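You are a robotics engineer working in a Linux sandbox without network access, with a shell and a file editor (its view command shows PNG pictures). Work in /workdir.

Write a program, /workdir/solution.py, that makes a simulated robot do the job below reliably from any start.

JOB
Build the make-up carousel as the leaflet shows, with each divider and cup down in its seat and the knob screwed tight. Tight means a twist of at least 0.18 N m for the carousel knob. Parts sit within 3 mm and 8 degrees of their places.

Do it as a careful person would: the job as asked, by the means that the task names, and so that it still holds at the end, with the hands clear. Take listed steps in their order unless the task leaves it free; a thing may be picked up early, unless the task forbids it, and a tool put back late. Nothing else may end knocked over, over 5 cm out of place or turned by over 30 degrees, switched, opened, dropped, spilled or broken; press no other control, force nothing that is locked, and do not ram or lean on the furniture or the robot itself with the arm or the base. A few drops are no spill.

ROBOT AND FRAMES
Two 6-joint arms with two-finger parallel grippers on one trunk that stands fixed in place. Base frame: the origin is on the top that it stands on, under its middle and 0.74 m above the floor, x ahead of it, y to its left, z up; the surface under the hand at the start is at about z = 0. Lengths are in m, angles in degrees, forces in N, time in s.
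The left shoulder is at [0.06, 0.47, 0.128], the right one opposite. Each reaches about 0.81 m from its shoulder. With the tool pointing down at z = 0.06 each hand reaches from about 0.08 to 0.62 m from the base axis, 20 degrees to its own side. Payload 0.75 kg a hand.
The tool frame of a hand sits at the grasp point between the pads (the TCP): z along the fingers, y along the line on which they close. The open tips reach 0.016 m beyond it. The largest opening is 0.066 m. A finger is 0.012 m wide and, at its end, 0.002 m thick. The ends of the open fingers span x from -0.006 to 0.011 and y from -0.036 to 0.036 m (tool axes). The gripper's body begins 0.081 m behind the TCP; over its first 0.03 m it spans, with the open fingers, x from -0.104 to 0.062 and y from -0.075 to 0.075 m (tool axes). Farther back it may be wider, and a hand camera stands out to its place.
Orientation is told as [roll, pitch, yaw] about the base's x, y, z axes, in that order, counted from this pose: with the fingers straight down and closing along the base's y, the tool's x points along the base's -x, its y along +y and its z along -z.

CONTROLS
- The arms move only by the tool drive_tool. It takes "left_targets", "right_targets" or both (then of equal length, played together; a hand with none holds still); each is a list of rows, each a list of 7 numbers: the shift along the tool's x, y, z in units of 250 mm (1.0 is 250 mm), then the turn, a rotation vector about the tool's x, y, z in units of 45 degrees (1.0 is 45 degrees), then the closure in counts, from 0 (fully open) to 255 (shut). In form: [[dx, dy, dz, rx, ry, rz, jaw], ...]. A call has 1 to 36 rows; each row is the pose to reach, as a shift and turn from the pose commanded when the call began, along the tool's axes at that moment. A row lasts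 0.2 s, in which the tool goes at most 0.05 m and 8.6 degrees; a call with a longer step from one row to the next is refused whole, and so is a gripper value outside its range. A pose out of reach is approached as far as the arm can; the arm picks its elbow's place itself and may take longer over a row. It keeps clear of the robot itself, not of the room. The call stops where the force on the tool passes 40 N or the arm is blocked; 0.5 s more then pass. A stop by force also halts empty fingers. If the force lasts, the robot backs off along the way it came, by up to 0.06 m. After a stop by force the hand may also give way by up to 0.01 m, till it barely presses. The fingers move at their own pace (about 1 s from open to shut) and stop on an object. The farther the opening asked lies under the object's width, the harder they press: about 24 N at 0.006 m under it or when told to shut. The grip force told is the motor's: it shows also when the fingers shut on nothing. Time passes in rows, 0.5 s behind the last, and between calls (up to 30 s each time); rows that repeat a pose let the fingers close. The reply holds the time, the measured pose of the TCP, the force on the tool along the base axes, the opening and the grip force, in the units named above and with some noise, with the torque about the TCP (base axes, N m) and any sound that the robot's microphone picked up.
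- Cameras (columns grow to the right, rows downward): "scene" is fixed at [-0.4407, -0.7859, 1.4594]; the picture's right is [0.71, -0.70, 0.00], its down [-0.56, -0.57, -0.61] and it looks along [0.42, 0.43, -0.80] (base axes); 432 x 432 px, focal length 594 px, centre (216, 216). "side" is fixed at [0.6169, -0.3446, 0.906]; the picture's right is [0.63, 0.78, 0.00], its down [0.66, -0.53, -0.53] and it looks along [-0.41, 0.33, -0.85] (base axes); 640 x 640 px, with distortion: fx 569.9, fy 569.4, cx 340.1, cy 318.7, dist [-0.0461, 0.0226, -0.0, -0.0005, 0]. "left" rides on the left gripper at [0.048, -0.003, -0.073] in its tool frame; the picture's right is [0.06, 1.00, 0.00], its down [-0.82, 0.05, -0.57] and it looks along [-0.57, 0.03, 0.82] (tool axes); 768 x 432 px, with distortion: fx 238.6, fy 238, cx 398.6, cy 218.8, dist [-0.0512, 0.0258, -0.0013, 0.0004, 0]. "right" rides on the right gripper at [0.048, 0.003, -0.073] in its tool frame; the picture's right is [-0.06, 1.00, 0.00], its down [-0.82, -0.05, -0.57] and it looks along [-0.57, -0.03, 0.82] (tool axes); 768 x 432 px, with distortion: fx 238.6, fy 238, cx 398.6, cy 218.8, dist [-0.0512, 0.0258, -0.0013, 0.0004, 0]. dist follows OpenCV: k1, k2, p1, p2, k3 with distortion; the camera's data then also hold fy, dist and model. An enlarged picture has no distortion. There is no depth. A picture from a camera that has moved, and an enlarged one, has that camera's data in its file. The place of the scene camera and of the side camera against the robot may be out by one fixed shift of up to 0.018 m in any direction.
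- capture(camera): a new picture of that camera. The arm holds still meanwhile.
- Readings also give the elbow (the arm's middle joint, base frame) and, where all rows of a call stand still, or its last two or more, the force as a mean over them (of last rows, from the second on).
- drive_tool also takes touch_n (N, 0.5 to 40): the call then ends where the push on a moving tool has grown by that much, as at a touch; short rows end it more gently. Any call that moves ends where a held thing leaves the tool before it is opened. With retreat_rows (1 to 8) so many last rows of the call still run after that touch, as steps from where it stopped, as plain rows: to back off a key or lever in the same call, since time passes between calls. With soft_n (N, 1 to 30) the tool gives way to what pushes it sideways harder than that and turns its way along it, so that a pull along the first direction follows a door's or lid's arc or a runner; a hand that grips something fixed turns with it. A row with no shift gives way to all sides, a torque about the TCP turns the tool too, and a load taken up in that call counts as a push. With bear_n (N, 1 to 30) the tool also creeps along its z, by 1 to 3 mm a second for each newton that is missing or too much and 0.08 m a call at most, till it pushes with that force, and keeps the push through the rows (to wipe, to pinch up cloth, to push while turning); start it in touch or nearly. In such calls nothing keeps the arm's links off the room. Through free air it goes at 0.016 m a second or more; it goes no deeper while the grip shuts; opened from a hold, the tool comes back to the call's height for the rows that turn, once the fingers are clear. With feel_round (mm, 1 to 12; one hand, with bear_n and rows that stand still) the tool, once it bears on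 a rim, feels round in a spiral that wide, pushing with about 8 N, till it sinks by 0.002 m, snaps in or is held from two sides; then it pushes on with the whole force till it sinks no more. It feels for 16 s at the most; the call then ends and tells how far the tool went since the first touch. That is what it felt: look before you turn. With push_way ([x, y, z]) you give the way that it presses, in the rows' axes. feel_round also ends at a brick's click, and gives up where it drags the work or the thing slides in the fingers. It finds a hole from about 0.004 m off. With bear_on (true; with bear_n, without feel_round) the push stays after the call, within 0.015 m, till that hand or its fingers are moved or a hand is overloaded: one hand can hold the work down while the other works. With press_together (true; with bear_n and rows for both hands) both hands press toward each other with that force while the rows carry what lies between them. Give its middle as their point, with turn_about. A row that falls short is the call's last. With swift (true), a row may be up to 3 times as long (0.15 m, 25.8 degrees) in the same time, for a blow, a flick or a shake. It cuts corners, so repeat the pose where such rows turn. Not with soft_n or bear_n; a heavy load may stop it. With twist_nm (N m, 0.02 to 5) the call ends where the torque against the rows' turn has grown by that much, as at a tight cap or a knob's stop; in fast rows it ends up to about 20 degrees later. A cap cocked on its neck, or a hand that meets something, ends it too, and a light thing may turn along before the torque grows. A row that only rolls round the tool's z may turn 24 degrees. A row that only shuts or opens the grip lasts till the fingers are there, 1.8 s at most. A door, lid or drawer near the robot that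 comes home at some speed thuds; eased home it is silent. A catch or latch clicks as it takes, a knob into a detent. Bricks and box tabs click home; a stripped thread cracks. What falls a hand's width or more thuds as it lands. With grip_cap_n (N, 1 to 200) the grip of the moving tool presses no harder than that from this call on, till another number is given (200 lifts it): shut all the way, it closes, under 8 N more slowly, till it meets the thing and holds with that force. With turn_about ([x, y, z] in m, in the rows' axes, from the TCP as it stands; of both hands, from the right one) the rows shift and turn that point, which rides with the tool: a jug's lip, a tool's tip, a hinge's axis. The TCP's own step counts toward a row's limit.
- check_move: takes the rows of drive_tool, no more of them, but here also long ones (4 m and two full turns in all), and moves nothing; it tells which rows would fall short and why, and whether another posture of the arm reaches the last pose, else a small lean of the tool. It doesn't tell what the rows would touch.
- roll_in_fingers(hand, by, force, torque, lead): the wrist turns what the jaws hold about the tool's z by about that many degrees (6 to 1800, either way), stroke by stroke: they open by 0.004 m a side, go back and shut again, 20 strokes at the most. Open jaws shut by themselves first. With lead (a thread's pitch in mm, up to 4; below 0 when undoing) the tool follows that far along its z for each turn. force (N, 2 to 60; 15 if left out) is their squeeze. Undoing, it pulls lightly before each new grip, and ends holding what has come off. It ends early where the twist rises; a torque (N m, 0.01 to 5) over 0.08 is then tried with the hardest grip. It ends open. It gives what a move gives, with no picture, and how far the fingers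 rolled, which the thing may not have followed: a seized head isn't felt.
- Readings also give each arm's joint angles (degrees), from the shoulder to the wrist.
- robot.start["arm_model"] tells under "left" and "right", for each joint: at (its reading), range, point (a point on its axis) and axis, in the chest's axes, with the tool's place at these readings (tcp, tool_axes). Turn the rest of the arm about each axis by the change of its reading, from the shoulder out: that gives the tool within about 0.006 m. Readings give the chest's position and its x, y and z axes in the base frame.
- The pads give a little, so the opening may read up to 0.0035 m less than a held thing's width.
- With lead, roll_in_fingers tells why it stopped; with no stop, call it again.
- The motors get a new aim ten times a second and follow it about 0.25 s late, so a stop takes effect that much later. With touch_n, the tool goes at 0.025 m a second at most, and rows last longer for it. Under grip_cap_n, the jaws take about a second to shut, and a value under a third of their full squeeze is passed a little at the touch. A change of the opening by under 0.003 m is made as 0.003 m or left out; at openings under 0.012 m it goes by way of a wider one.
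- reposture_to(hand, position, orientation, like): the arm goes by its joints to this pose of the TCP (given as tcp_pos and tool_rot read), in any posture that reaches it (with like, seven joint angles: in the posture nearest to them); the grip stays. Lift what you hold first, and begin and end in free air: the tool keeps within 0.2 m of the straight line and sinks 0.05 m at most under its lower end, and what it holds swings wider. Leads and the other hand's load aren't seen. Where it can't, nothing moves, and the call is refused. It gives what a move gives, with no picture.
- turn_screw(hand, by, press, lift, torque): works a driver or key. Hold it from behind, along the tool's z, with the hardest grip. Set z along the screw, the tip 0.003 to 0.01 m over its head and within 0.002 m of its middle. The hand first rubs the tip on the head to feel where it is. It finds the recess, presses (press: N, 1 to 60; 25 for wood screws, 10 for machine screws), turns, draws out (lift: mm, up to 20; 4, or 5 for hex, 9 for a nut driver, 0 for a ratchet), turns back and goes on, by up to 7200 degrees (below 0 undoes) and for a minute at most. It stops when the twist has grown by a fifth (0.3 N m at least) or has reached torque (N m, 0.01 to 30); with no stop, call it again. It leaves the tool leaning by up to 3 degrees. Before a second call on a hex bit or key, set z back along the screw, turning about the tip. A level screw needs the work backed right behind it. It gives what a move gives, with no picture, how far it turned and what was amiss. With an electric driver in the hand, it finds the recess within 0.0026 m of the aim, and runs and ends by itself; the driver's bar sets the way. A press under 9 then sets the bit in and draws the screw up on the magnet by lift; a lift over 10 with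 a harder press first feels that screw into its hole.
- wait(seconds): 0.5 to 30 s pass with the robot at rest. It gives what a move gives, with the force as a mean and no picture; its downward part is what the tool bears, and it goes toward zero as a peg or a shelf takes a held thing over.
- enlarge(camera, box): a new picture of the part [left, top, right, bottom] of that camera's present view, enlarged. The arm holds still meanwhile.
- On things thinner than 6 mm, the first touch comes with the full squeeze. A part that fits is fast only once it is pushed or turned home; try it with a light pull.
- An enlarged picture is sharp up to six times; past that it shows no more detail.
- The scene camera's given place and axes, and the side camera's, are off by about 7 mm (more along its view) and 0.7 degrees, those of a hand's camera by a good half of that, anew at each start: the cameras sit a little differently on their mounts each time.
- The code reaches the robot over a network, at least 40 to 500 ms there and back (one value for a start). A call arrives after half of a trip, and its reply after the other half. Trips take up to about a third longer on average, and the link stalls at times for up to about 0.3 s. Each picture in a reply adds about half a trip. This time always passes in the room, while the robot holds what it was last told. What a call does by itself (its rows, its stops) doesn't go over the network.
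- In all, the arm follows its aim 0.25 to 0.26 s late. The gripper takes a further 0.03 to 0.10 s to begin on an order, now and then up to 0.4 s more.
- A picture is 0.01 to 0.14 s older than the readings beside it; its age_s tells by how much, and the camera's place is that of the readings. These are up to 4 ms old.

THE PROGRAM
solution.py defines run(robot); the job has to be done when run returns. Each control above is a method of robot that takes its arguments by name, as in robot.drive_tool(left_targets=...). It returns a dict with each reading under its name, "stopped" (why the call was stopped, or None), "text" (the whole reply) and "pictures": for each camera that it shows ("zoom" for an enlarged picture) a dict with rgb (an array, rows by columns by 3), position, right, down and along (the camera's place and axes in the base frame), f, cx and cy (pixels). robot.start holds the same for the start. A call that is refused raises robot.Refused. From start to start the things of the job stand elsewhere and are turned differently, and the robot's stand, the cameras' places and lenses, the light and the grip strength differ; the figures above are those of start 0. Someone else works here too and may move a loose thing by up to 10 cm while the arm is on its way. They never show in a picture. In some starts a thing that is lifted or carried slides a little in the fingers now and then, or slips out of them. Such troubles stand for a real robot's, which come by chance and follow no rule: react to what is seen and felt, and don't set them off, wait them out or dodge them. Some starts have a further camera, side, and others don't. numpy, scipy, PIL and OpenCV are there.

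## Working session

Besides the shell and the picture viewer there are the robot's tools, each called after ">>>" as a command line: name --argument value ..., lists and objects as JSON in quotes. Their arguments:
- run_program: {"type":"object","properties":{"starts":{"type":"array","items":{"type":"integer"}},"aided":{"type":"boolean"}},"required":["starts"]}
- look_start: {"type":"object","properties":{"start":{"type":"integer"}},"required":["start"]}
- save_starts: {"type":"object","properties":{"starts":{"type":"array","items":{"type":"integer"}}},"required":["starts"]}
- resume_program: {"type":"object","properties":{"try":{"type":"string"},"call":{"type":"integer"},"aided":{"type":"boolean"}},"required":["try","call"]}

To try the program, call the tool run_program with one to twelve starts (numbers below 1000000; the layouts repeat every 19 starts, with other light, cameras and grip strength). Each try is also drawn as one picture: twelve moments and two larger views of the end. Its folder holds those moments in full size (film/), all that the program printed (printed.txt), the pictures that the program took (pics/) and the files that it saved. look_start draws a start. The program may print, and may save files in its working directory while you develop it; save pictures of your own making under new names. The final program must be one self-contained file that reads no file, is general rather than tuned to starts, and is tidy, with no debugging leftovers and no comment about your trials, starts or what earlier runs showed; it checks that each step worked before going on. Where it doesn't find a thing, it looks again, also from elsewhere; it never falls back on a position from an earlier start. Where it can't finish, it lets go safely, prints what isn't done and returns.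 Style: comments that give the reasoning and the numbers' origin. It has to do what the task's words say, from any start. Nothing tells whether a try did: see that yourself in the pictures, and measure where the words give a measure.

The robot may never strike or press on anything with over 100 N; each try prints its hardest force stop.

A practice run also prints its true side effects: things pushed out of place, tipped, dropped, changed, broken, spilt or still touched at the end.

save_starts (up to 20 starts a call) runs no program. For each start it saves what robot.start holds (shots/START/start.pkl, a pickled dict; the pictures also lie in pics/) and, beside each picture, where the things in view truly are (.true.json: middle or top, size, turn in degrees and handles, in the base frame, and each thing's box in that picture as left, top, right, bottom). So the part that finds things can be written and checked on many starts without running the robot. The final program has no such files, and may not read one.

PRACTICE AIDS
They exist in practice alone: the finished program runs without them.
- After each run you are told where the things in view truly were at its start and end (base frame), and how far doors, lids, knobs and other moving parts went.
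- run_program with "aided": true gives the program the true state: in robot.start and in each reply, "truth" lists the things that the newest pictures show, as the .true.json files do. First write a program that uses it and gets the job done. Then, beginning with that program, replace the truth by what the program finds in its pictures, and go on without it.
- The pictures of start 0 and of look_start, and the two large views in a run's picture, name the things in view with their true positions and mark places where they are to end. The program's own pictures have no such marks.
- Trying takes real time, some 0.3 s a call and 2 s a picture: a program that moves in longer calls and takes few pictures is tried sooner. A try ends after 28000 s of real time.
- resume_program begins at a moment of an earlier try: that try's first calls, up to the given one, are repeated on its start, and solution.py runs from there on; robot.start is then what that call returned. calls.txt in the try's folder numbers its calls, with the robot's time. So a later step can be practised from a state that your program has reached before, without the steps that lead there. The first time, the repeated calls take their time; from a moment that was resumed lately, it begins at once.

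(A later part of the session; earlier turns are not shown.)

View /workdir/runs/002_start0/film.png

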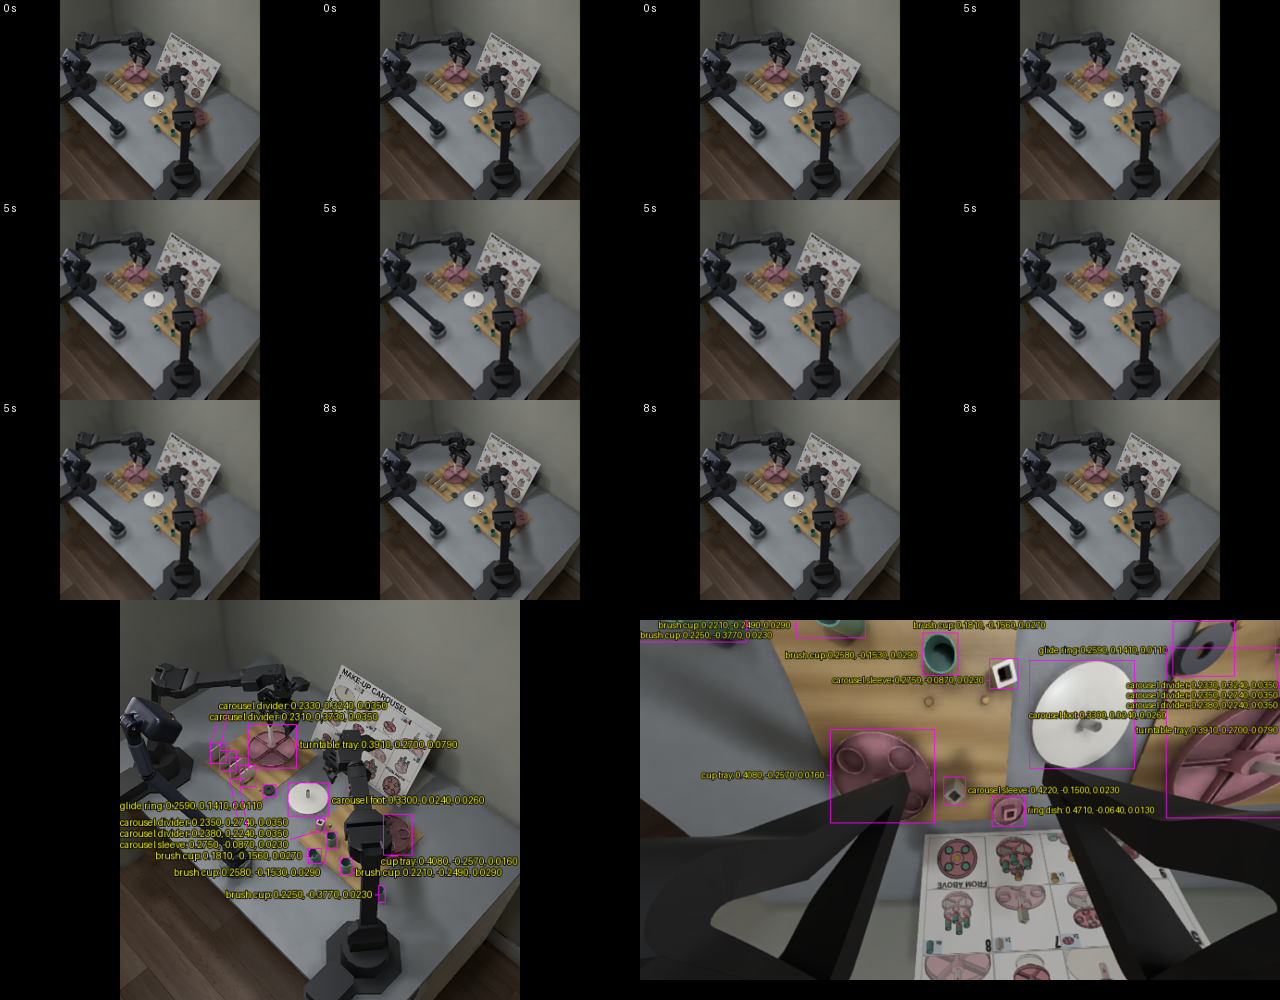

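View /workdir/runs/002_start0/pics/004_zoom.png

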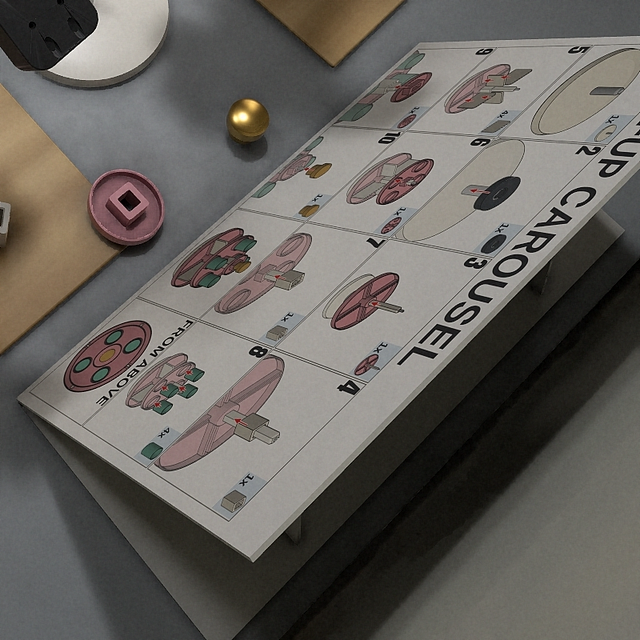

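View /workdir/runs/002_start0/pics/009_zoom.png

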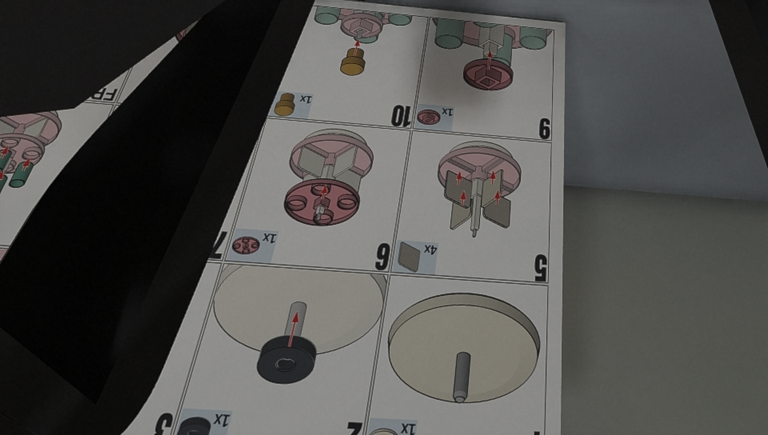

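View /workdir/runs/002_start0/pics/010_zoom.png

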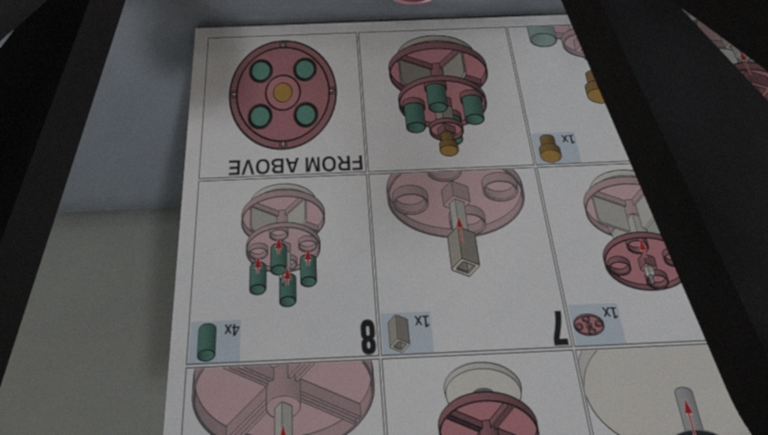

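View /workdir/runs/002_start0/pics/011_zoom.png

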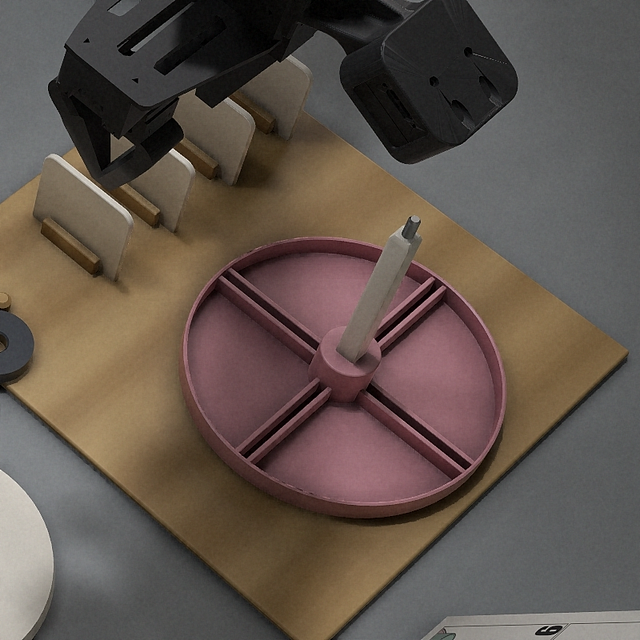

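View /workdir/runs/002_start0/pics/012_zoom.png

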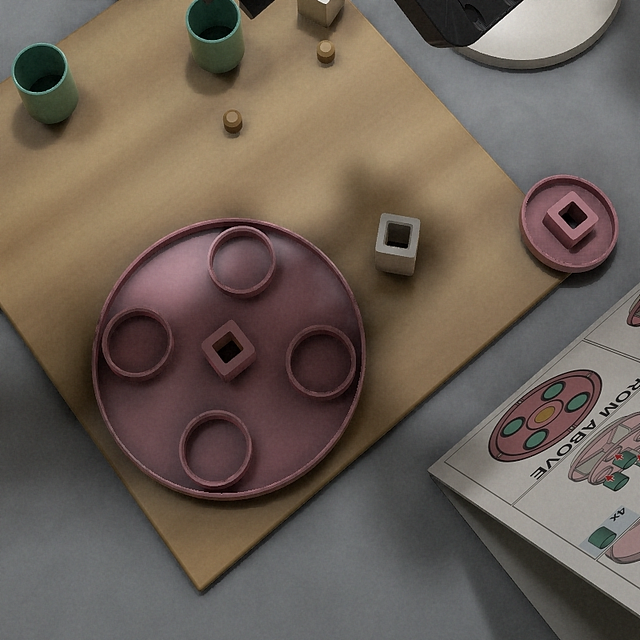

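```bash
cd /workdir; cat > ov.py <<'E'
import pickle, json, numpy as np, cv2, glob
for s in range(19):
    d=pickle.load(open(f'shots/{s}/start.pkl','rb'))
    th={}
    for f in glob.glob(f'shots/{s}/pics/*.true.json'):
        for t in json.load(open(f))['things']:
            th[(t['name'],tuple(t['centre']))]=t
    print('START',s,list(d['pictures']),d['left_tcp_pos'],d['right_tcp_pos'],len(th))
    for k,t in sorted(th.items()):
        print('   ',t['name'],t['centre'],t['size'],t['yaw'],t['tilt'],t['foot_top_z'],{a:b for a,b in t.items() if a not in('name','centre','size','yaw','tilt','foot_top_z','box')})
E
python3 ov.py | cut -c1-150 | head -200
```

```text
START 0 ['scene', 'right', 'left', 'side'] [0.3252, 0.137, 0.2582] [0.3292, -0.1266, 0.2128] 16
    brush cup [0.181, -0.156, 0.027] [0.032, 0.032, 0.046] 139.0 19 [-0.003, 0.056] {}
    brush cup [0.221, -0.249, 0.029] [0.032, 0.032, 0.046] 169.0 0 [0.006, 0.052] {}
    brush cup [0.225, -0.377, 0.023] [0.032, 0.032, 0.046] 96.0 0 [0.0, 0.046] {}
    brush cup [0.258, -0.153, 0.029] [0.032, 0.032, 0.046] -70.0 0 [0.006, 0.052] {}
    carousel divider [0.231, 0.373, 0.035] [0.063, 0.004, 0.058] 3.0 0 [0.006, 0.064] {}
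    carousel divider [0.233, 0.324, 0.035] [0.063, 0.004, 0.058] 3.0 0 [0.006, 0.064] {}
    carousel divider [0.235, 0.274, 0.035] [0.063, 0.004, 0.058] 3.0 0 [0.006, 0.064] {}
    carousel divider [0.238, 0.224, 0.035] [0.063, 0.004, 0.058] 3.0 0 [0.006, 0.064] {}
    carousel foot [0.33, 0.024, 0.026] [0.136, 0.136, 0.051] -95.0 0 [0.0, 0.051] {}
    carousel knob [0.482, 0.049, 0.016] [0.03, 0.03, 0.031] 162.0 0 [0.0, 0.031] {}
    carousel sleeve [0.275, -0.087, 0.023] [0.022, 0.022, 0.034] -70.0 0 [0.006, 0.04] {}
    carousel sleeve [0.422, -0.15, 0.023] [0.022, 0.022, 0.034] 131.0 0 [0.006, 0.04] {}
    cup tray [0.408, -0.257, 0.016] [0.148, 0.148, 0.02] -90.0 0 [0.006, 0.026] {}
    glide ring [0.259, 0.141, 0.011] [0.042, 0.042, 0.009] -18.0 0 [0.006, 0.015] {}
    ring dish [0.471, -0.064, 0.013] [0.056, 0.056, 0.016] -179.0 10 [0.0, 0.026] {}
    turntable tray [0.391, 0.27, 0.079] [0.17, 0.17, 0.146] -87.0 0 [0.006, 0.152] {}
START 1 ['scene', 'right', 'left', 'side'] [0.3617, 0.2072, 0.2142] [0.351, -0.0358, 0.212] 16
    brush cup [0.2, -0.289, 0.029] [0.032, 0.032, 0.046] -4.0 0 [0.006, 0.052] {}
    brush cup [0.23, -0.121, 0.029] [0.032, 0.032, 0.046] -90.0 0 [0.006, 0.052] {}
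    brush cup [0.252, -0.053, 0.029] [0.032, 0.032, 0.046] 28.0 0 [0.006, 0.052] {}
    brush cup [0.276, -0.184, 0.029] [0.032, 0.032, 0.046] 177.0 0 [0.006, 0.052] {}
    carousel divider [0.228, 0.421, 0.035] [0.063, 0.004, 0.058] 3.0 0 [0.006, 0.064] {}
    carousel divider [0.23, 0.371, 0.035] [0.063, 0.004, 0.058] 3.0 0 [0.006, 0.064] {}
    carousel divider [0.232, 0.321, 0.035] [0.063, 0.004, 0.058] 3.0 0 [0.006, 0.064] {}
    carousel divider [0.235, 0.272, 0.035] [0.063, 0.004, 0.058] 3.0 0 [0.006, 0.064] {}
    carousel foot [0.255, 0.072, 0.026] [0.136, 0.136, 0.051] -95.0 0 [0.0, 0.051] {}
    carousel knob [0.427, -0.094, 0.022] [0.03, 0.03, 0.031] 33.0 0 [0.006, 0.037] {}
    carousel sleeve [0.224, -0.178, 0.023] [0.022, 0.022, 0.034] -111.0 0 [0.006, 0.04] {}
    carousel sleeve [0.321, -0.039, 0.023] [0.022, 0.022, 0.034] -14.0 0 [0.006, 0.04] {}
    cup tray [0.408, -0.207, 0.016] [0.148, 0.148, 0.02] -90.0 0 [0.006, 0.026] {}
    glide ring [0.262, 0.192, 0.011] [0.042, 0.042, 0.009] -170.0 0 [0.006, 0.015] {}
    ring dish [0.388, -0.002, 0.012] [0.056, 0.056, 0.016] 102.0 8 [-0.001, 0.024] {}
    turntable tray [0.395, 0.351, 0.079] [0.17, 0.17, 0.146] -81.0 0 [0.006, 0.152] {}
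START 2 ['scene', 'right', 'left', 'side'] [0.312, 0.1648, 0.2335] [0.3227, -0.1409, 0.2501] 16
    brush cup [0.085, -0.304, 0.023] [0.032, 0.032, 0.046] -105.0 0 [0.0, 0.046] {}
    brush cup [0.18, -0.239, 0.029] [0.032, 0.032, 0.046] -90.0 0 [0.006, 0.052] {}
    brush cup [0.206, -0.117, 0.029] [0.032, 0.032, 0.046] -172.0 0 [0.006, 0.052] {}
    brush cup [0.218, -0.177, 0.029] [0.032, 0.032, 0.046] 13.0 0 [0.006, 0.052] {}
    carousel divider [0.192, 0.225, 0.035] [0.063, 0.004, 0.058] 0.0 0 [0.006, 0.064] {}
    carousel divider [0.192, 0.275, 0.035] [0.063, 0.004, 0.058] 0.0 0 [0.006, 0.064] {}
    carousel divider [0.192, 0.325, 0.035] [0.063, 0.004, 0.058] 0.0 0 [0.006, 0.064] {}
    carousel divider [0.192, 0.375, 0.035] [0.063, 0.004, 0.058] 0.0 0 [0.006, 0.064] {}
    carousel foot [0.252, 0.037, 0.026] [0.136, 0.136, 0.051] -83.0 0 [0.0, 0.051] {}
    carousel knob [0.406, -0.148, 0.022] [0.03, 0.03, 0.031] -32.0 0 [0.006, 0.037] {}
    carousel sleeve [0.194, -0.071, 0.023] [0.022, 0.022, 0.034] 76.0 0 [0.006, 0.04] {}
    carousel sleeve [0.236, -0.264, 0.023] [0.022, 0.022, 0.034] -77.0 0 [0.006, 0.04] {}
    cup tray [0.358, -0.257, 0.016] [0.148, 0.148, 0.02] -90.0 0 [0.006, 0.026] {}
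    glide ring [0.192, 0.165, 0.011] [0.042, 0.042, 0.009] -90.0 0 [0.006, 0.015] {}
    ring dish [0.408, -0.023, 0.008] [0.056, 0.056, 0.016] -5.0 0 [0.0, 0.016] {}
    turntable tray [0.347, 0.265, 0.079] [0.17, 0.17, 0.146] -90.0 0 [0.006, 0.152] {}
START 3 ['scene', 'right', 'left', 'side'] [0.2861, 0.208, 0.279] [0.3469, -0.0634, 0.2116] 16
    brush cup [0.136, -0.1, 0.029] [0.032, 0.032, 0.046] 0.0 0 [0.006, 0.052] {}
    brush cup [0.151, -0.356, 0.026] [0.032, 0.032, 0.046] -60.0 13 [-0.002, 0.053] {}
    brush cup [0.185, -0.169, 0.029] [0.032, 0.032, 0.046] 40.0 0 [0.006, 0.052] {}
    brush cup [0.245, -0.243, 0.029] [0.032, 0.032, 0.046] -1.0 0 [0.006, 0.052] {}
    carousel divider [0.192, 0.225, 0.035] [0.063, 0.004, 0.058] 0.0 0 [0.006, 0.064] {}
    carousel divider [0.192, 0.275, 0.035] [0.063, 0.004, 0.058] 0.0 0 [0.006, 0.064] {}
    carousel divider [0.192, 0.325, 0.035] [0.063, 0.004, 0.058] 0.0 0 [0.006, 0.064] {}
    carousel divider [0.192, 0.375, 0.035] [0.063, 0.004, 0.058] 0.0 0 [0.006, 0.064] {}
    carousel foot [0.257, 0.038, 0.026] [0.136, 0.136, 0.051] -93.0 0 [0.0, 0.051] {}
    carousel knob [0.374, 0.036, 0.016] [0.03, 0.03, 0.031] -128.0 0 [0.0, 0.031] {}
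    carousel sleeve [0.228, -0.314, 0.023] [0.022, 0.022, 0.034] 120.0 0 [0.006, 0.04] {}
    carousel sleeve [0.24, -0.171, 0.023] [0.022, 0.022, 0.034] -88.0 0 [0.006, 0.04] {}
    cup tray [0.349, -0.249, 0.016] [0.148, 0.148, 0.02] -88.0 0 [0.006, 0.026] {}
    glide ring [0.218, 0.16, 0.011] [0.042, 0.042, 0.009] -63.0 0 [0.006, 0.015] {}
    ring dish [0.347, -0.099, 0.014] [0.056, 0.056, 0.016] 30.0 0 [0.006, 0.022] {}
    turntable tray [0.358, 0.288, 0.079] [0.17, 0.17, 0.146] 3.0 0 [0.006, 0.152] {}
START 4 ['scene', 'right', 'left', 'side'] [0.31, 0.1698, 0.2755] [0.2757, -0.083, 0.2137] 16
    brush cup [0.181, -0.102, 0.029] [0.032, 0.032, 0.046] -89.0 0 [0.006, 0.052] {}
    brush cup [0.182, -0.17, 0.029] [0.032, 0.032, 0.046] -89.0 0 [0.006, 0.052] {}
    brush cup [0.199, -0.321, 0.029] [0.032, 0.032, 0.046] 78.0 0 [0.006, 0.052] {}
    brush cup [0.216, -0.25, 0.029] [0.032, 0.032, 0.046] 152.0 0 [0.006, 0.052] {}
    carousel divider [0.19, 0.321, 0.035] [0.063, 0.004, 0.058] 0.0 0 [0.006, 0.064] {}
    carousel divider [0.19, 0.371, 0.035] [0.063, 0.004, 0.058] 0.0 0 [0.006, 0.064] {}
    carousel divider [0.191, 0.221, 0.035] [0.063, 0.004, 0.058] 0.0 0 [0.006, 0.064] {}
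    carousel divider [0.191, 0.271, 0.035] [0.063, 0.004, 0.058] 0.0 0 [0.006, 0.064] {}
    carousel foot [0.343, 0.031, 0.026] [0.136, 0.136, 0.051] 177.0 0 [0.0, 0.051] {}
    carousel knob [0.328, -0.111, 0.022] [0.03, 0.03, 0.031] 91.0 0 [0.006, 0.037] {}
    carousel sleeve [0.23, -0.198, 0.023] [0.022, 0.022, 0.034] -121.0 0 [0.006, 0.04] {}
    carousel sleeve [0.253, -0.103, 0.023] [0.022, 0.022, 0.034] -89.0 0 [0.006, 0.04] {}
    cup tray [0.362, -0.253, 0.016] [0.148, 0.148, 0.02] -89.0 0 [0.006, 0.026] {}
    glide ring [0.217, 0.123, 0.01] [0.042, 0.042, 0.009] -87.0 15 [0.0, 0.02] {}
    ring dish [0.406, -0.097, 0.014] [0.056, 0.056, 0.016] 12.0 0 [0.006, 0.022] {}
    turntable tray [0.358, 0.246, 0.079] [0.17, 0.17, 0.146] 178.0 0 [0.006, 0.152] {}
START 5 ['scene', 'right', 'left', 'side'] [0.3118, 0.2791, 0.3293] [0.3477, -0.0606, 0.2119] 16
    brush cup [0.082, -0.29, 0.023] [0.032, 0.032, 0.046] -127.0 0 [0.0, 0.046] {}
    brush cup [0.23, -0.189, 0.029] [0.032, 0.032, 0.046] -90.0 0 [0.006, 0.052] {}
    brush cup [0.235, -0.133, 0.029] [0.032, 0.032, 0.046] -79.0 0 [0.006, 0.052] {}
    brush cup [0.319, -0.08, 0.029] [0.032, 0.032, 0.046] -19.0 0 [0.006, 0.052] {}
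    carousel divider [0.236, 0.276, 0.035] [0.063, 0.004, 0.058] -2.0 0 [0.006, 0.064] {}
    carousel divider [0.238, 0.326, 0.035] [0.063, 0.004, 0.058] -2.0 0 [0.006, 0.064] {}
    carousel divider [0.24, 0.375, 0.035] [0.063, 0.004, 0.058] -2.0 0 [0.006, 0.064] {}
    carousel divider [0.242, 0.425, 0.035] [0.063, 0.004, 0.058] -2.0 0 [0.006, 0.064] {}
    carousel foot [0.322, 0.08, 0.026] [0.136, 0.136, 0.051] -90.0 0 [0.0, 0.051] {}
    carousel knob [0.454, 0.082, 0.016] [0.03, 0.03, 0.031] 98.0 0 [0.0, 0.031] {}
    carousel sleeve [0.289, -0.157, 0.023] [0.022, 0.022, 0.034] -76.0 0 [0.006, 0.04] {}
    carousel sleeve [0.29, 0.001, 0.017] [0.022, 0.022, 0.034] 80.0 68 [0.0, 0.033] {}
    cup tray [0.408, -0.207, 0.016] [0.148, 0.148, 0.02] -90.0 0 [0.006, 0.026] {}
    glide ring [0.217, 0.195, 0.011] [0.042, 0.042, 0.009] 85.0 0 [0.006, 0.015] {}
    ring dish [0.423, -0.051, 0.014] [0.056, 0.056, 0.016] -48.0 0 [0.006, 0.022] {}
    turntable tray [0.392, 0.309, 0.079] [0.17, 0.17, 0.146] -92.0 0 [0.006, 0.152] {}
START 6 ['scene', 'right', 'left', 'side'] [0.3261, 0.1336, 0.2126] [0.3694, -0.1937, 0.2136] 16
    brush cup [0.153, -0.281, 0.023] [0.032, 0.032, 0.046] -21.0 0 [0.0, 0.046] {}
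    brush cup [0.205, -0.137, 0.029] [0.032, 0.032, 0.046] 35.0 0 [0.006, 0.052] {}
    brush cup [0.23, -0.221, 0.029] [0.032, 0.032, 0.046] -90.0 0 [0.006, 0.052] {}
    brush cup [0.281, -0.281, 0.029] [0.032, 0.032, 0.046] -17.0 0 [0.006, 0.052] {}
    carousel divider [0.242, 0.175, 0.035] [0.063, 0.004, 0.058] 0.0 0 [0.006, 0.064] {}
    carousel divider [0.242, 0.225, 0.035] [0.063, 0.004, 0.058] 0.0 0 [0.006, 0.064] {}
    carousel divider [0.242, 0.275, 0.035] [0.063, 0.004, 0.058] 0.0 0 [0.006, 0.064] {}
    carousel divider [0.242, 0.325, 0.035] [0.063, 0.004, 0.058] 0.0 0 [0.006, 0.064] {}
    carousel foot [0.315, -0.017, 0.026] [0.136, 0.136, 0.051] -92.0 0 [0.0, 0.051] {}
    carousel knob [0.44, -0.094, 0.014] [0.03, 0.03, 0.031] 38.0 76 [-0.008, 0.035] {}
    carousel sleeve [0.224, -0.316, 0.023] [0.022, 0.022, 0.034] 84.0 0 [0.006, 0.04] {}
    carousel sleeve [0.333, -0.185, 0.023] [0.022, 0.022, 0.034] 89.0 0 [0.006, 0.04] {}
    cup tray [0.408, -0.307, 0.016] [0.148, 0.148, 0.02] -90.0 0 [0.006, 0.026] {}
    glide ring [0.282, 0.094, 0.011] [0.042, 0.042, 0.009] 179.0 0 [0.006, 0.015] {}
    ring dish [0.44, -0.024, 0.008] [0.056, 0.056, 0.016] -48.0 0 [0.0, 0.016] {}
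    turntable tray [0.397, 0.215, 0.079] [0.17, 0.17, 0.146] -90.0 0 [0.006, 0.152] {}
START 7 ['scene', 'right', 'left', 'side'] [0.3275, 0.1306, 0.2128] [0.3234, -0.1398, 0.2129] 16
    brush cup [0.143, -0.307, 0.023] [0.032, 0.032, 0.046] -71.0 0 [0.0, 0.046] {}
    brush cup [0.208, -0.145, 0.029] [0.032, 0.032, 0.046] -80.0 0 [0.006, 0.052] {}
    brush cup [0.23, -0.289, 0.029] [0.032, 0.032, 0.046] -90.0 0 [0.006, 0.052] {}
    brush cup [0.297, -0.309, 0.029] [0.032, 0.032, 0.046] -14.0 0 [0.006, 0.052] {}
    carousel divider [0.242, 0.175, 0.035] [0.063, 0.004, 0.058] 0.0 0 [0.006, 0.064] {}
    carousel divider [0.242, 0.225, 0.035] [0.063, 0.004, 0.058] 0.0 0 [0.006, 0.064] {}
    carousel divider [0.242, 0.275, 0.035] [0.063, 0.004, 0.058] 0.0 0 [0.006, 0.064] {}
    carousel divider [0.242, 0.325, 0.035] [0.063, 0.004, 0.058] 0.0 0 [0.006, 0.064] {}
    carousel foot [0.324, -0.019, 0.026] [0.136, 0.136, 0.051] -87.0 0 [0.0, 0.051] {}
    carousel knob [0.477, -0.011, 0.016] [0.03, 0.03, 0.031] 156.0 0 [0.0, 0.031] {}
    carousel sleeve [0.274, -0.122, 0.023] [0.022, 0.022, 0.034] 147.0 0 [0.006, 0.04] {}
    carousel sleeve [0.302, -0.225, 0.023] [0.022, 0.022, 0.034] -90.0 0 [0.006, 0.04] {}
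    cup tray [0.408, -0.307, 0.016] [0.148, 0.148, 0.02] -90.0 0 [0.006, 0.026] {}
    glide ring [0.242, 0.115, 0.011] [0.042, 0.042, 0.009] -90.0 0 [0.006, 0.015] {}
    ring dish [0.452, -0.165, 0.014] [0.056, 0.056, 0.016] -90.0 0 [0.006, 0.022] {}
    turntable tray [0.385, 0.161, 0.079] [0.17, 0.17, 0.146] 93.0 0 [0.006, 0.152] {}
START 8 ['scene', 'right', 'left', 'side'] [0.3009, 0.1857, 0.3008] [0.3375, -0.102, 0.213] 16
    brush cup [0.124, -0.334, 0.026] [0.032, 0.032, 0.046] -105.0 12 [-0.001, 0.052] {}
    brush cup [0.152, -0.098, 0.029] [0.032, 0.032, 0.046] 110.0 0 [0.006, 0.052] {}
    brush cup [0.18, -0.239, 0.029] [0.032, 0.032, 0.046] -90.0 0 [0.006, 0.052] {}
    brush cup [0.18, -0.171, 0.029] [0.032, 0.032, 0.046] -90.0 0 [0.006, 0.052] {}
    carousel divider [0.192, 0.225, 0.035] [0.063, 0.004, 0.058] 0.0 0 [0.006, 0.064] {}
    carousel divider [0.192, 0.275, 0.035] [0.063, 0.004, 0.058] 0.0 0 [0.006, 0.064] {}
    carousel divider [0.192, 0.325, 0.035] [0.063, 0.004, 0.058] 0.0 0 [0.006, 0.064] {}
    carousel divider [0.192, 0.375, 0.035] [0.063, 0.004, 0.058] 0.0 0 [0.006, 0.064] {}
    carousel foot [0.258, 0.036, 0.026] [0.136, 0.136, 0.051] 103.0 0 [0.0, 0.051] {}
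    carousel knob [0.387, -0.125, 0.022] [0.03, 0.03, 0.031] -168.0 0 [0.006, 0.037] {}
    carousel sleeve [0.129, -0.168, 0.02] [0.022, 0.022, 0.034] 130.0 14 [0.0, 0.041] {}
    carousel sleeve [0.227, -0.264, 0.023] [0.022, 0.022, 0.034] -142.0 0 [0.006, 0.04] {}
    cup tray [0.358, -0.257, 0.016] [0.148, 0.148, 0.02] -90.0 0 [0.006, 0.026] {}
    glide ring [0.192, 0.165, 0.011] [0.042, 0.042, 0.009] -90.0 0 [0.006, 0.015] {}
    ring dish [0.397, -0.054, 0.012] [0.056, 0.056, 0.016] -7.0 8 [0.0, 0.024] {}
    turntable tray [0.331, 0.314, 0.079] [0.17, 0.17, 0.146] 85.0 0 [0.006, 0.152] {}
START 9 ['scene', 'right', 'left', 'side'] [0.2971, 0.1915, 0.2691] [0.3373, -0.102, 0.2385] 16
    brush cup [0.183, -0.347, 0.026] [0.032, 0.032, 0.046] 49.0 18 [-0.001, 0.054] {}
    brush cup [0.195, -0.074, 0.029] [0.032, 0.032, 0.046] -46.0 0 [0.006, 0.052] {}
    brush cup [0.236, -0.176, 0.029] [0.032, 0.032, 0.046] -128.0 0 [0.006, 0.052] {}
    brush cup [0.302, -0.253, 0.029] [0.032, 0.032, 0.046] -95.0 0 [0.006, 0.052] {}
    carousel divider [0.217, 0.369, 0.035] [0.063, 0.004, 0.058] 3.0 0 [0.006, 0.064] {}
    carousel divider [0.219, 0.319, 0.035] [0.063, 0.004, 0.058] 3.0 0 [0.006, 0.064] {}
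    carousel divider [0.222, 0.269, 0.035] [0.063, 0.004, 0.058] 3.0 0 [0.006, 0.064] {}
    carousel divider [0.225, 0.219, 0.035] [0.063, 0.004, 0.058] 3.0 0 [0.006, 0.064] {}
    carousel foot [0.322, 0.03, 0.026] [0.136, 0.136, 0.051] -90.0 0 [0.0, 0.051] {}
    carousel knob [0.483, -0.087, 0.022] [0.03, 0.03, 0.031] -2.0 0 [0.006, 0.037] {}
    carousel sleeve [0.156, -0.186, 0.011] [0.022, 0.022, 0.034] 85.0 90 [0.0, 0.022] {}
    carousel sleeve [0.326, -0.157, 0.023] [0.022, 0.022, 0.034] -6.0 0 [0.006, 0.04] {}
    cup tray [0.408, -0.257, 0.016] [0.148, 0.148, 0.02] -90.0 0 [0.006, 0.026] {}
    glide ring [0.255, 0.142, 0.011] [0.042, 0.042, 0.009] -98.0 0 [0.006, 0.015] {}
    ring dish [0.445, 0.01, 0.008] [0.056, 0.056, 0.016] 77.0 0 [0.0, 0.016] {}
    turntable tray [0.377, 0.267, 0.079] [0.17, 0.17, 0.146] -87.0 0 [0.006, 0.152] {}
START 10 ['scene', 'right', 'left', 'side'] [0.3249, 0.1378, 0.2708] [0.3241, -0.1379, 0.2125] 16
    brush cup [0.154, -0.333, 0.023] [0.032, 0.032, 0.046] -16.0 0 [0.0, 0.046] {}
    brush cup [0.23, -0.289, 0.029] [0.032, 0.032, 0.046] -90.0 0 [0.006, 0.052] {}
    brush cup [0.248, -0.147, 0.029] [0.032, 0.032, 0.046] -94.0 0 [0.006, 0.052] {}
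    brush cup [0.291, -0.31, 0.029] [0.032, 0.032, 0.046] 10.0 0 [0.006, 0.052] {}
    carousel divider [0.222, 0.322, 0.035] [0.063, 0.004, 0.058] 2.0 0 [0.006, 0.064] {}
    carousel divider [0.224, 0.272, 0.035] [0.063, 0.004, 0.058] 2.0 0 [0.006, 0.064] {}
    carousel divider [0.226, 0.222, 0.035] [0.063, 0.004, 0.058] 2.0 0 [0.006, 0.064] {}
    carousel divider [0.228, 0.172, 0.035] [0.063, 0.004, 0.058] 2.0 0 [0.006, 0.064] {}
    carousel foot [0.323, -0.013, 0.026] [0.136, 0.136, 0.051] -90.0 0 [0.0, 0.051] {}
    carousel knob [0.454, 0.001, 0.016] [0.03, 0.03, 0.031] 162.0 0 [0.0, 0.031] {}
    carousel sleeve [0.201, -0.198, 0.023] [0.022, 0.022, 0.034] -162.0 0 [0.006, 0.04] {}
    carousel sleeve [0.305, -0.248, 0.023] [0.022, 0.022, 0.034] 56.0 0 [0.006, 0.04] {}
    cup tray [0.408, -0.307, 0.016] [0.148, 0.148, 0.02] -90.0 0 [0.006, 0.026] {}
    glide ring [0.35, 0.299, 0.011] [0.042, 0.042, 0.009] -29.0 0 [0.006, 0.015] {}
    ring dish [0.396, -0.141, 0.014] [0.056, 0.056, 0.016] 6.0 0 [0.006, 0.022] {}
    turntable tray [0.397, 0.168, 0.079] [0.17, 0.17, 0.146] 97.0 0 [0.006, 0.152] {}
START 11 ['scene', 'right', 'left', 'side'] [0.2945, 0.1947, 0.2796] [0.3343, -0.1112, 0.2134] 16
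    brush cup [0.123, -0.339, 0.026] [0.032, 0.032, 0.046] 24.0 13 [-0.001, 0.052] {}
    brush cup [0.145, -0.093, 0.029] [0.032, 0.032, 0.046] -142.0 0 [0.006, 0.052] {}
    brush cup [0.171, -0.168, 0.029] [0.032, 0.032, 0.046] -87.0 0 [0.006, 0.052] {}
    brush cup [0.174, -0.236, 0.029] [0.032, 0.032, 0.046] -87.0 0 [0.006, 0.052] {}
    carousel divider [0.191, 0.377, 0.035] [0.063, 0.004, 0.058] 1.0 0 [0.006, 0.064] {}
    carousel divider [0.192, 0.327, 0.035] [0.063, 0.004, 0.058] 1.0 0 [0.006, 0.064] {}
    carousel divider [0.193, 0.277, 0.035] [0.063, 0.004, 0.058] 1.0 0 [0.006, 0.064] {}
    carousel divider [0.194, 0.227, 0.035] [0.063, 0.004, 0.058] 1.0 0 [0.006, 0.064] {}
    carousel foot [0.226, 0.046, 0.026] [0.136, 0.136, 0.051] 89.0 0 [0.0, 0.051] {}
    carousel knob [0.365, -0.07, 0.022] [0.03, 0.03, 0.031] 50.0 0 [0.006, 0.037] {}
    carousel sleeve [0.242, -0.213, 0.023] [0.022, 0.022, 0.034] 97.0 0 [0.006, 0.04] {}
    carousel sleeve [0.293, -0.067, 0.023] [0.022, 0.022, 0.034] -102.0 0 [0.006, 0.04] {}
```

```bash
cd /workdir; python3 - <<'E'
import pickle, json, numpy as np, cv2, glob
ims=[]
for s in range(19):
    d=pickle.load(open(f'shots/{s}/start.pkl','rb'))
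    im=d['pictures']['scene']['rgb'][:,:,::-1].copy()
    cv2.putText(im,str(s),(5,20),0,0.7,(0,255,255),2)
    ims.append(im)
    print(s,[ (k,np.round(p['position'],2).tolist(),p['f'],p['rgb'].shape) for k,p in d['pictures'].items() if k in('scene','side')], d['pictures']['left']['f'],d['pictures']['left']['cx'],d['pictures']['left']['cy'])
ims.append(np.zeros_like(ims[0]))
cv2.imwrite('pics/scenes_a.png',np.vstack([np.hstack(ims[i*4:i*4+4]) for i in range(3)]))
cv2.imwrite('pics/scenes_b.png',np.vstack([np.hstack(ims[i*4:i*4+4]) for i in range(3,5)]))
E
```

```text
0 [('scene', [-0.44, -0.79, 1.46], 593.5, (432, 432, 3)), ('side', [0.62, -0.34, 0.91], 569.9, (640, 640, 3))] 238.6 398.6 218.8
1 [('scene', [-0.19, -0.5, 0.72], 391.2, (432, 432, 3)), ('side', [-0.33, -0.69, 1.52], 850.5, (640, 640, 3))] 238.6 398.6 218.8
2 [('scene', [-0.4, -0.59, 1.13], 593.5, (432, 432, 3)), ('side', [-0.22, 0.8, 1.09], 794.3, (640, 640, 3))] 238.6 398.6 218.8
3 [('scene', [-0.22, -0.52, 0.77], 464.8, (432, 432, 3)), ('side', [-0.46, -0.84, 1.43], 850.5, (640, 640, 3))] 238.6 398.6 218.8
4 [('scene', [-0.3, 0.58, 0.63], 445.5, (432, 432, 3)), ('side', [0.53, 0.69, 0.63], 787.4, (640, 640, 3))] 238.6 398.6 218.8
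5 [('scene', [0.59, 0.85, 1.08], 593.5, (432, 432, 3)), ('side', [-0.12, -0.52, 0.83], 607.1, (640, 640, 3))] 238.6 398.6 218.8
6 [('scene', [-0.29, -0.63, 0.62], 510.2, (432, 432, 3)), ('side', [0.27, -0.81, 0.62], 587.8, (640, 640, 3))] 238.6 398.6 218.8
7 [('scene', [-0.1, -0.15, 1.03], 388.0, (432, 432, 3)), ('side', [0.53, 0.42, 0.9], 675.0, (640, 640, 3))] 238.6 398.6 218.8
8 [('scene', [-0.28, 0.64, 0.65], 410.5, (432, 432, 3)), ('side', [0.28, 0.78, 0.65], 619.0, (640, 640, 3))] 238.6 398.6 218.8
9 [('scene', [0.61, 0.64, 0.66], 370.1, (432, 432, 3)), ('side', [-0.05, 0.19, 1.37], 732.4, (640, 640, 3))] 238.6 398.6 218.8
10 [('scene', [-0.28, 0.58, 0.63], 430.2, (432, 432, 3)), ('side', [0.29, 0.75, 0.63], 609.6, (640, 640, 3))] 238.6 398.6 218.8
11 [('scene', [-0.28, 0.59, 0.68], 422.7, (432, 432, 3)), ('side', [-0.5, -1.16, 1.1], 850.5, (640, 640, 3))] 238.6 398.6 218.8
12 [('scene', [0.12, 0.85, 0.62], 478.1, (432, 432, 3)), ('side', [0.25, -0.74, 0.62], 520.3, (640, 640, 3))] 238.6 398.6 218.8
13 [('scene', [0.58, -0.69, 0.66], 501.0, (432, 432, 3)), ('side', [-0.22, -0.56, 0.78], 680.1, (640, 640, 3))] 238.6 398.6 218.8
14 [('scene', [0.61, -0.58, 0.77], 400.8, (432, 432, 3)), ('side', [-0.44, -1.09, 1.26], 850.5, (640, 640, 3))] 238.6 398.6 218.8
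15 [('scene', [-0.2, -0.53, 0.67], 393.5, (432, 432, 3)), ('side', [-0.06, 0.07, 1.02], 604.1, (640, 640, 3))] 238.6 398.6 218.8
16 [('scene', [-0.32, 0.49, 0.65], 403.2, (432, 432, 3)), ('side', [-0.29, -0.58, 0.65], 715.0, (640, 640, 3))] 238.6 398.6 218.8
17 [('scene', [-0.33, -0.56, 0.61], 432.8, (432, 432, 3)), ('side', [-0.51, -0.76, 1.44], 850.5, (640, 640, 3))] 238.6 398.6 218.8
18 [('scene', [-0.22, -0.36, 0.88], 423.1, (432, 432, 3)), ('side', [-0.33, 0.66, 0.52], 629.5, (640, 640, 3))] 238.6 398.6 218.8
```

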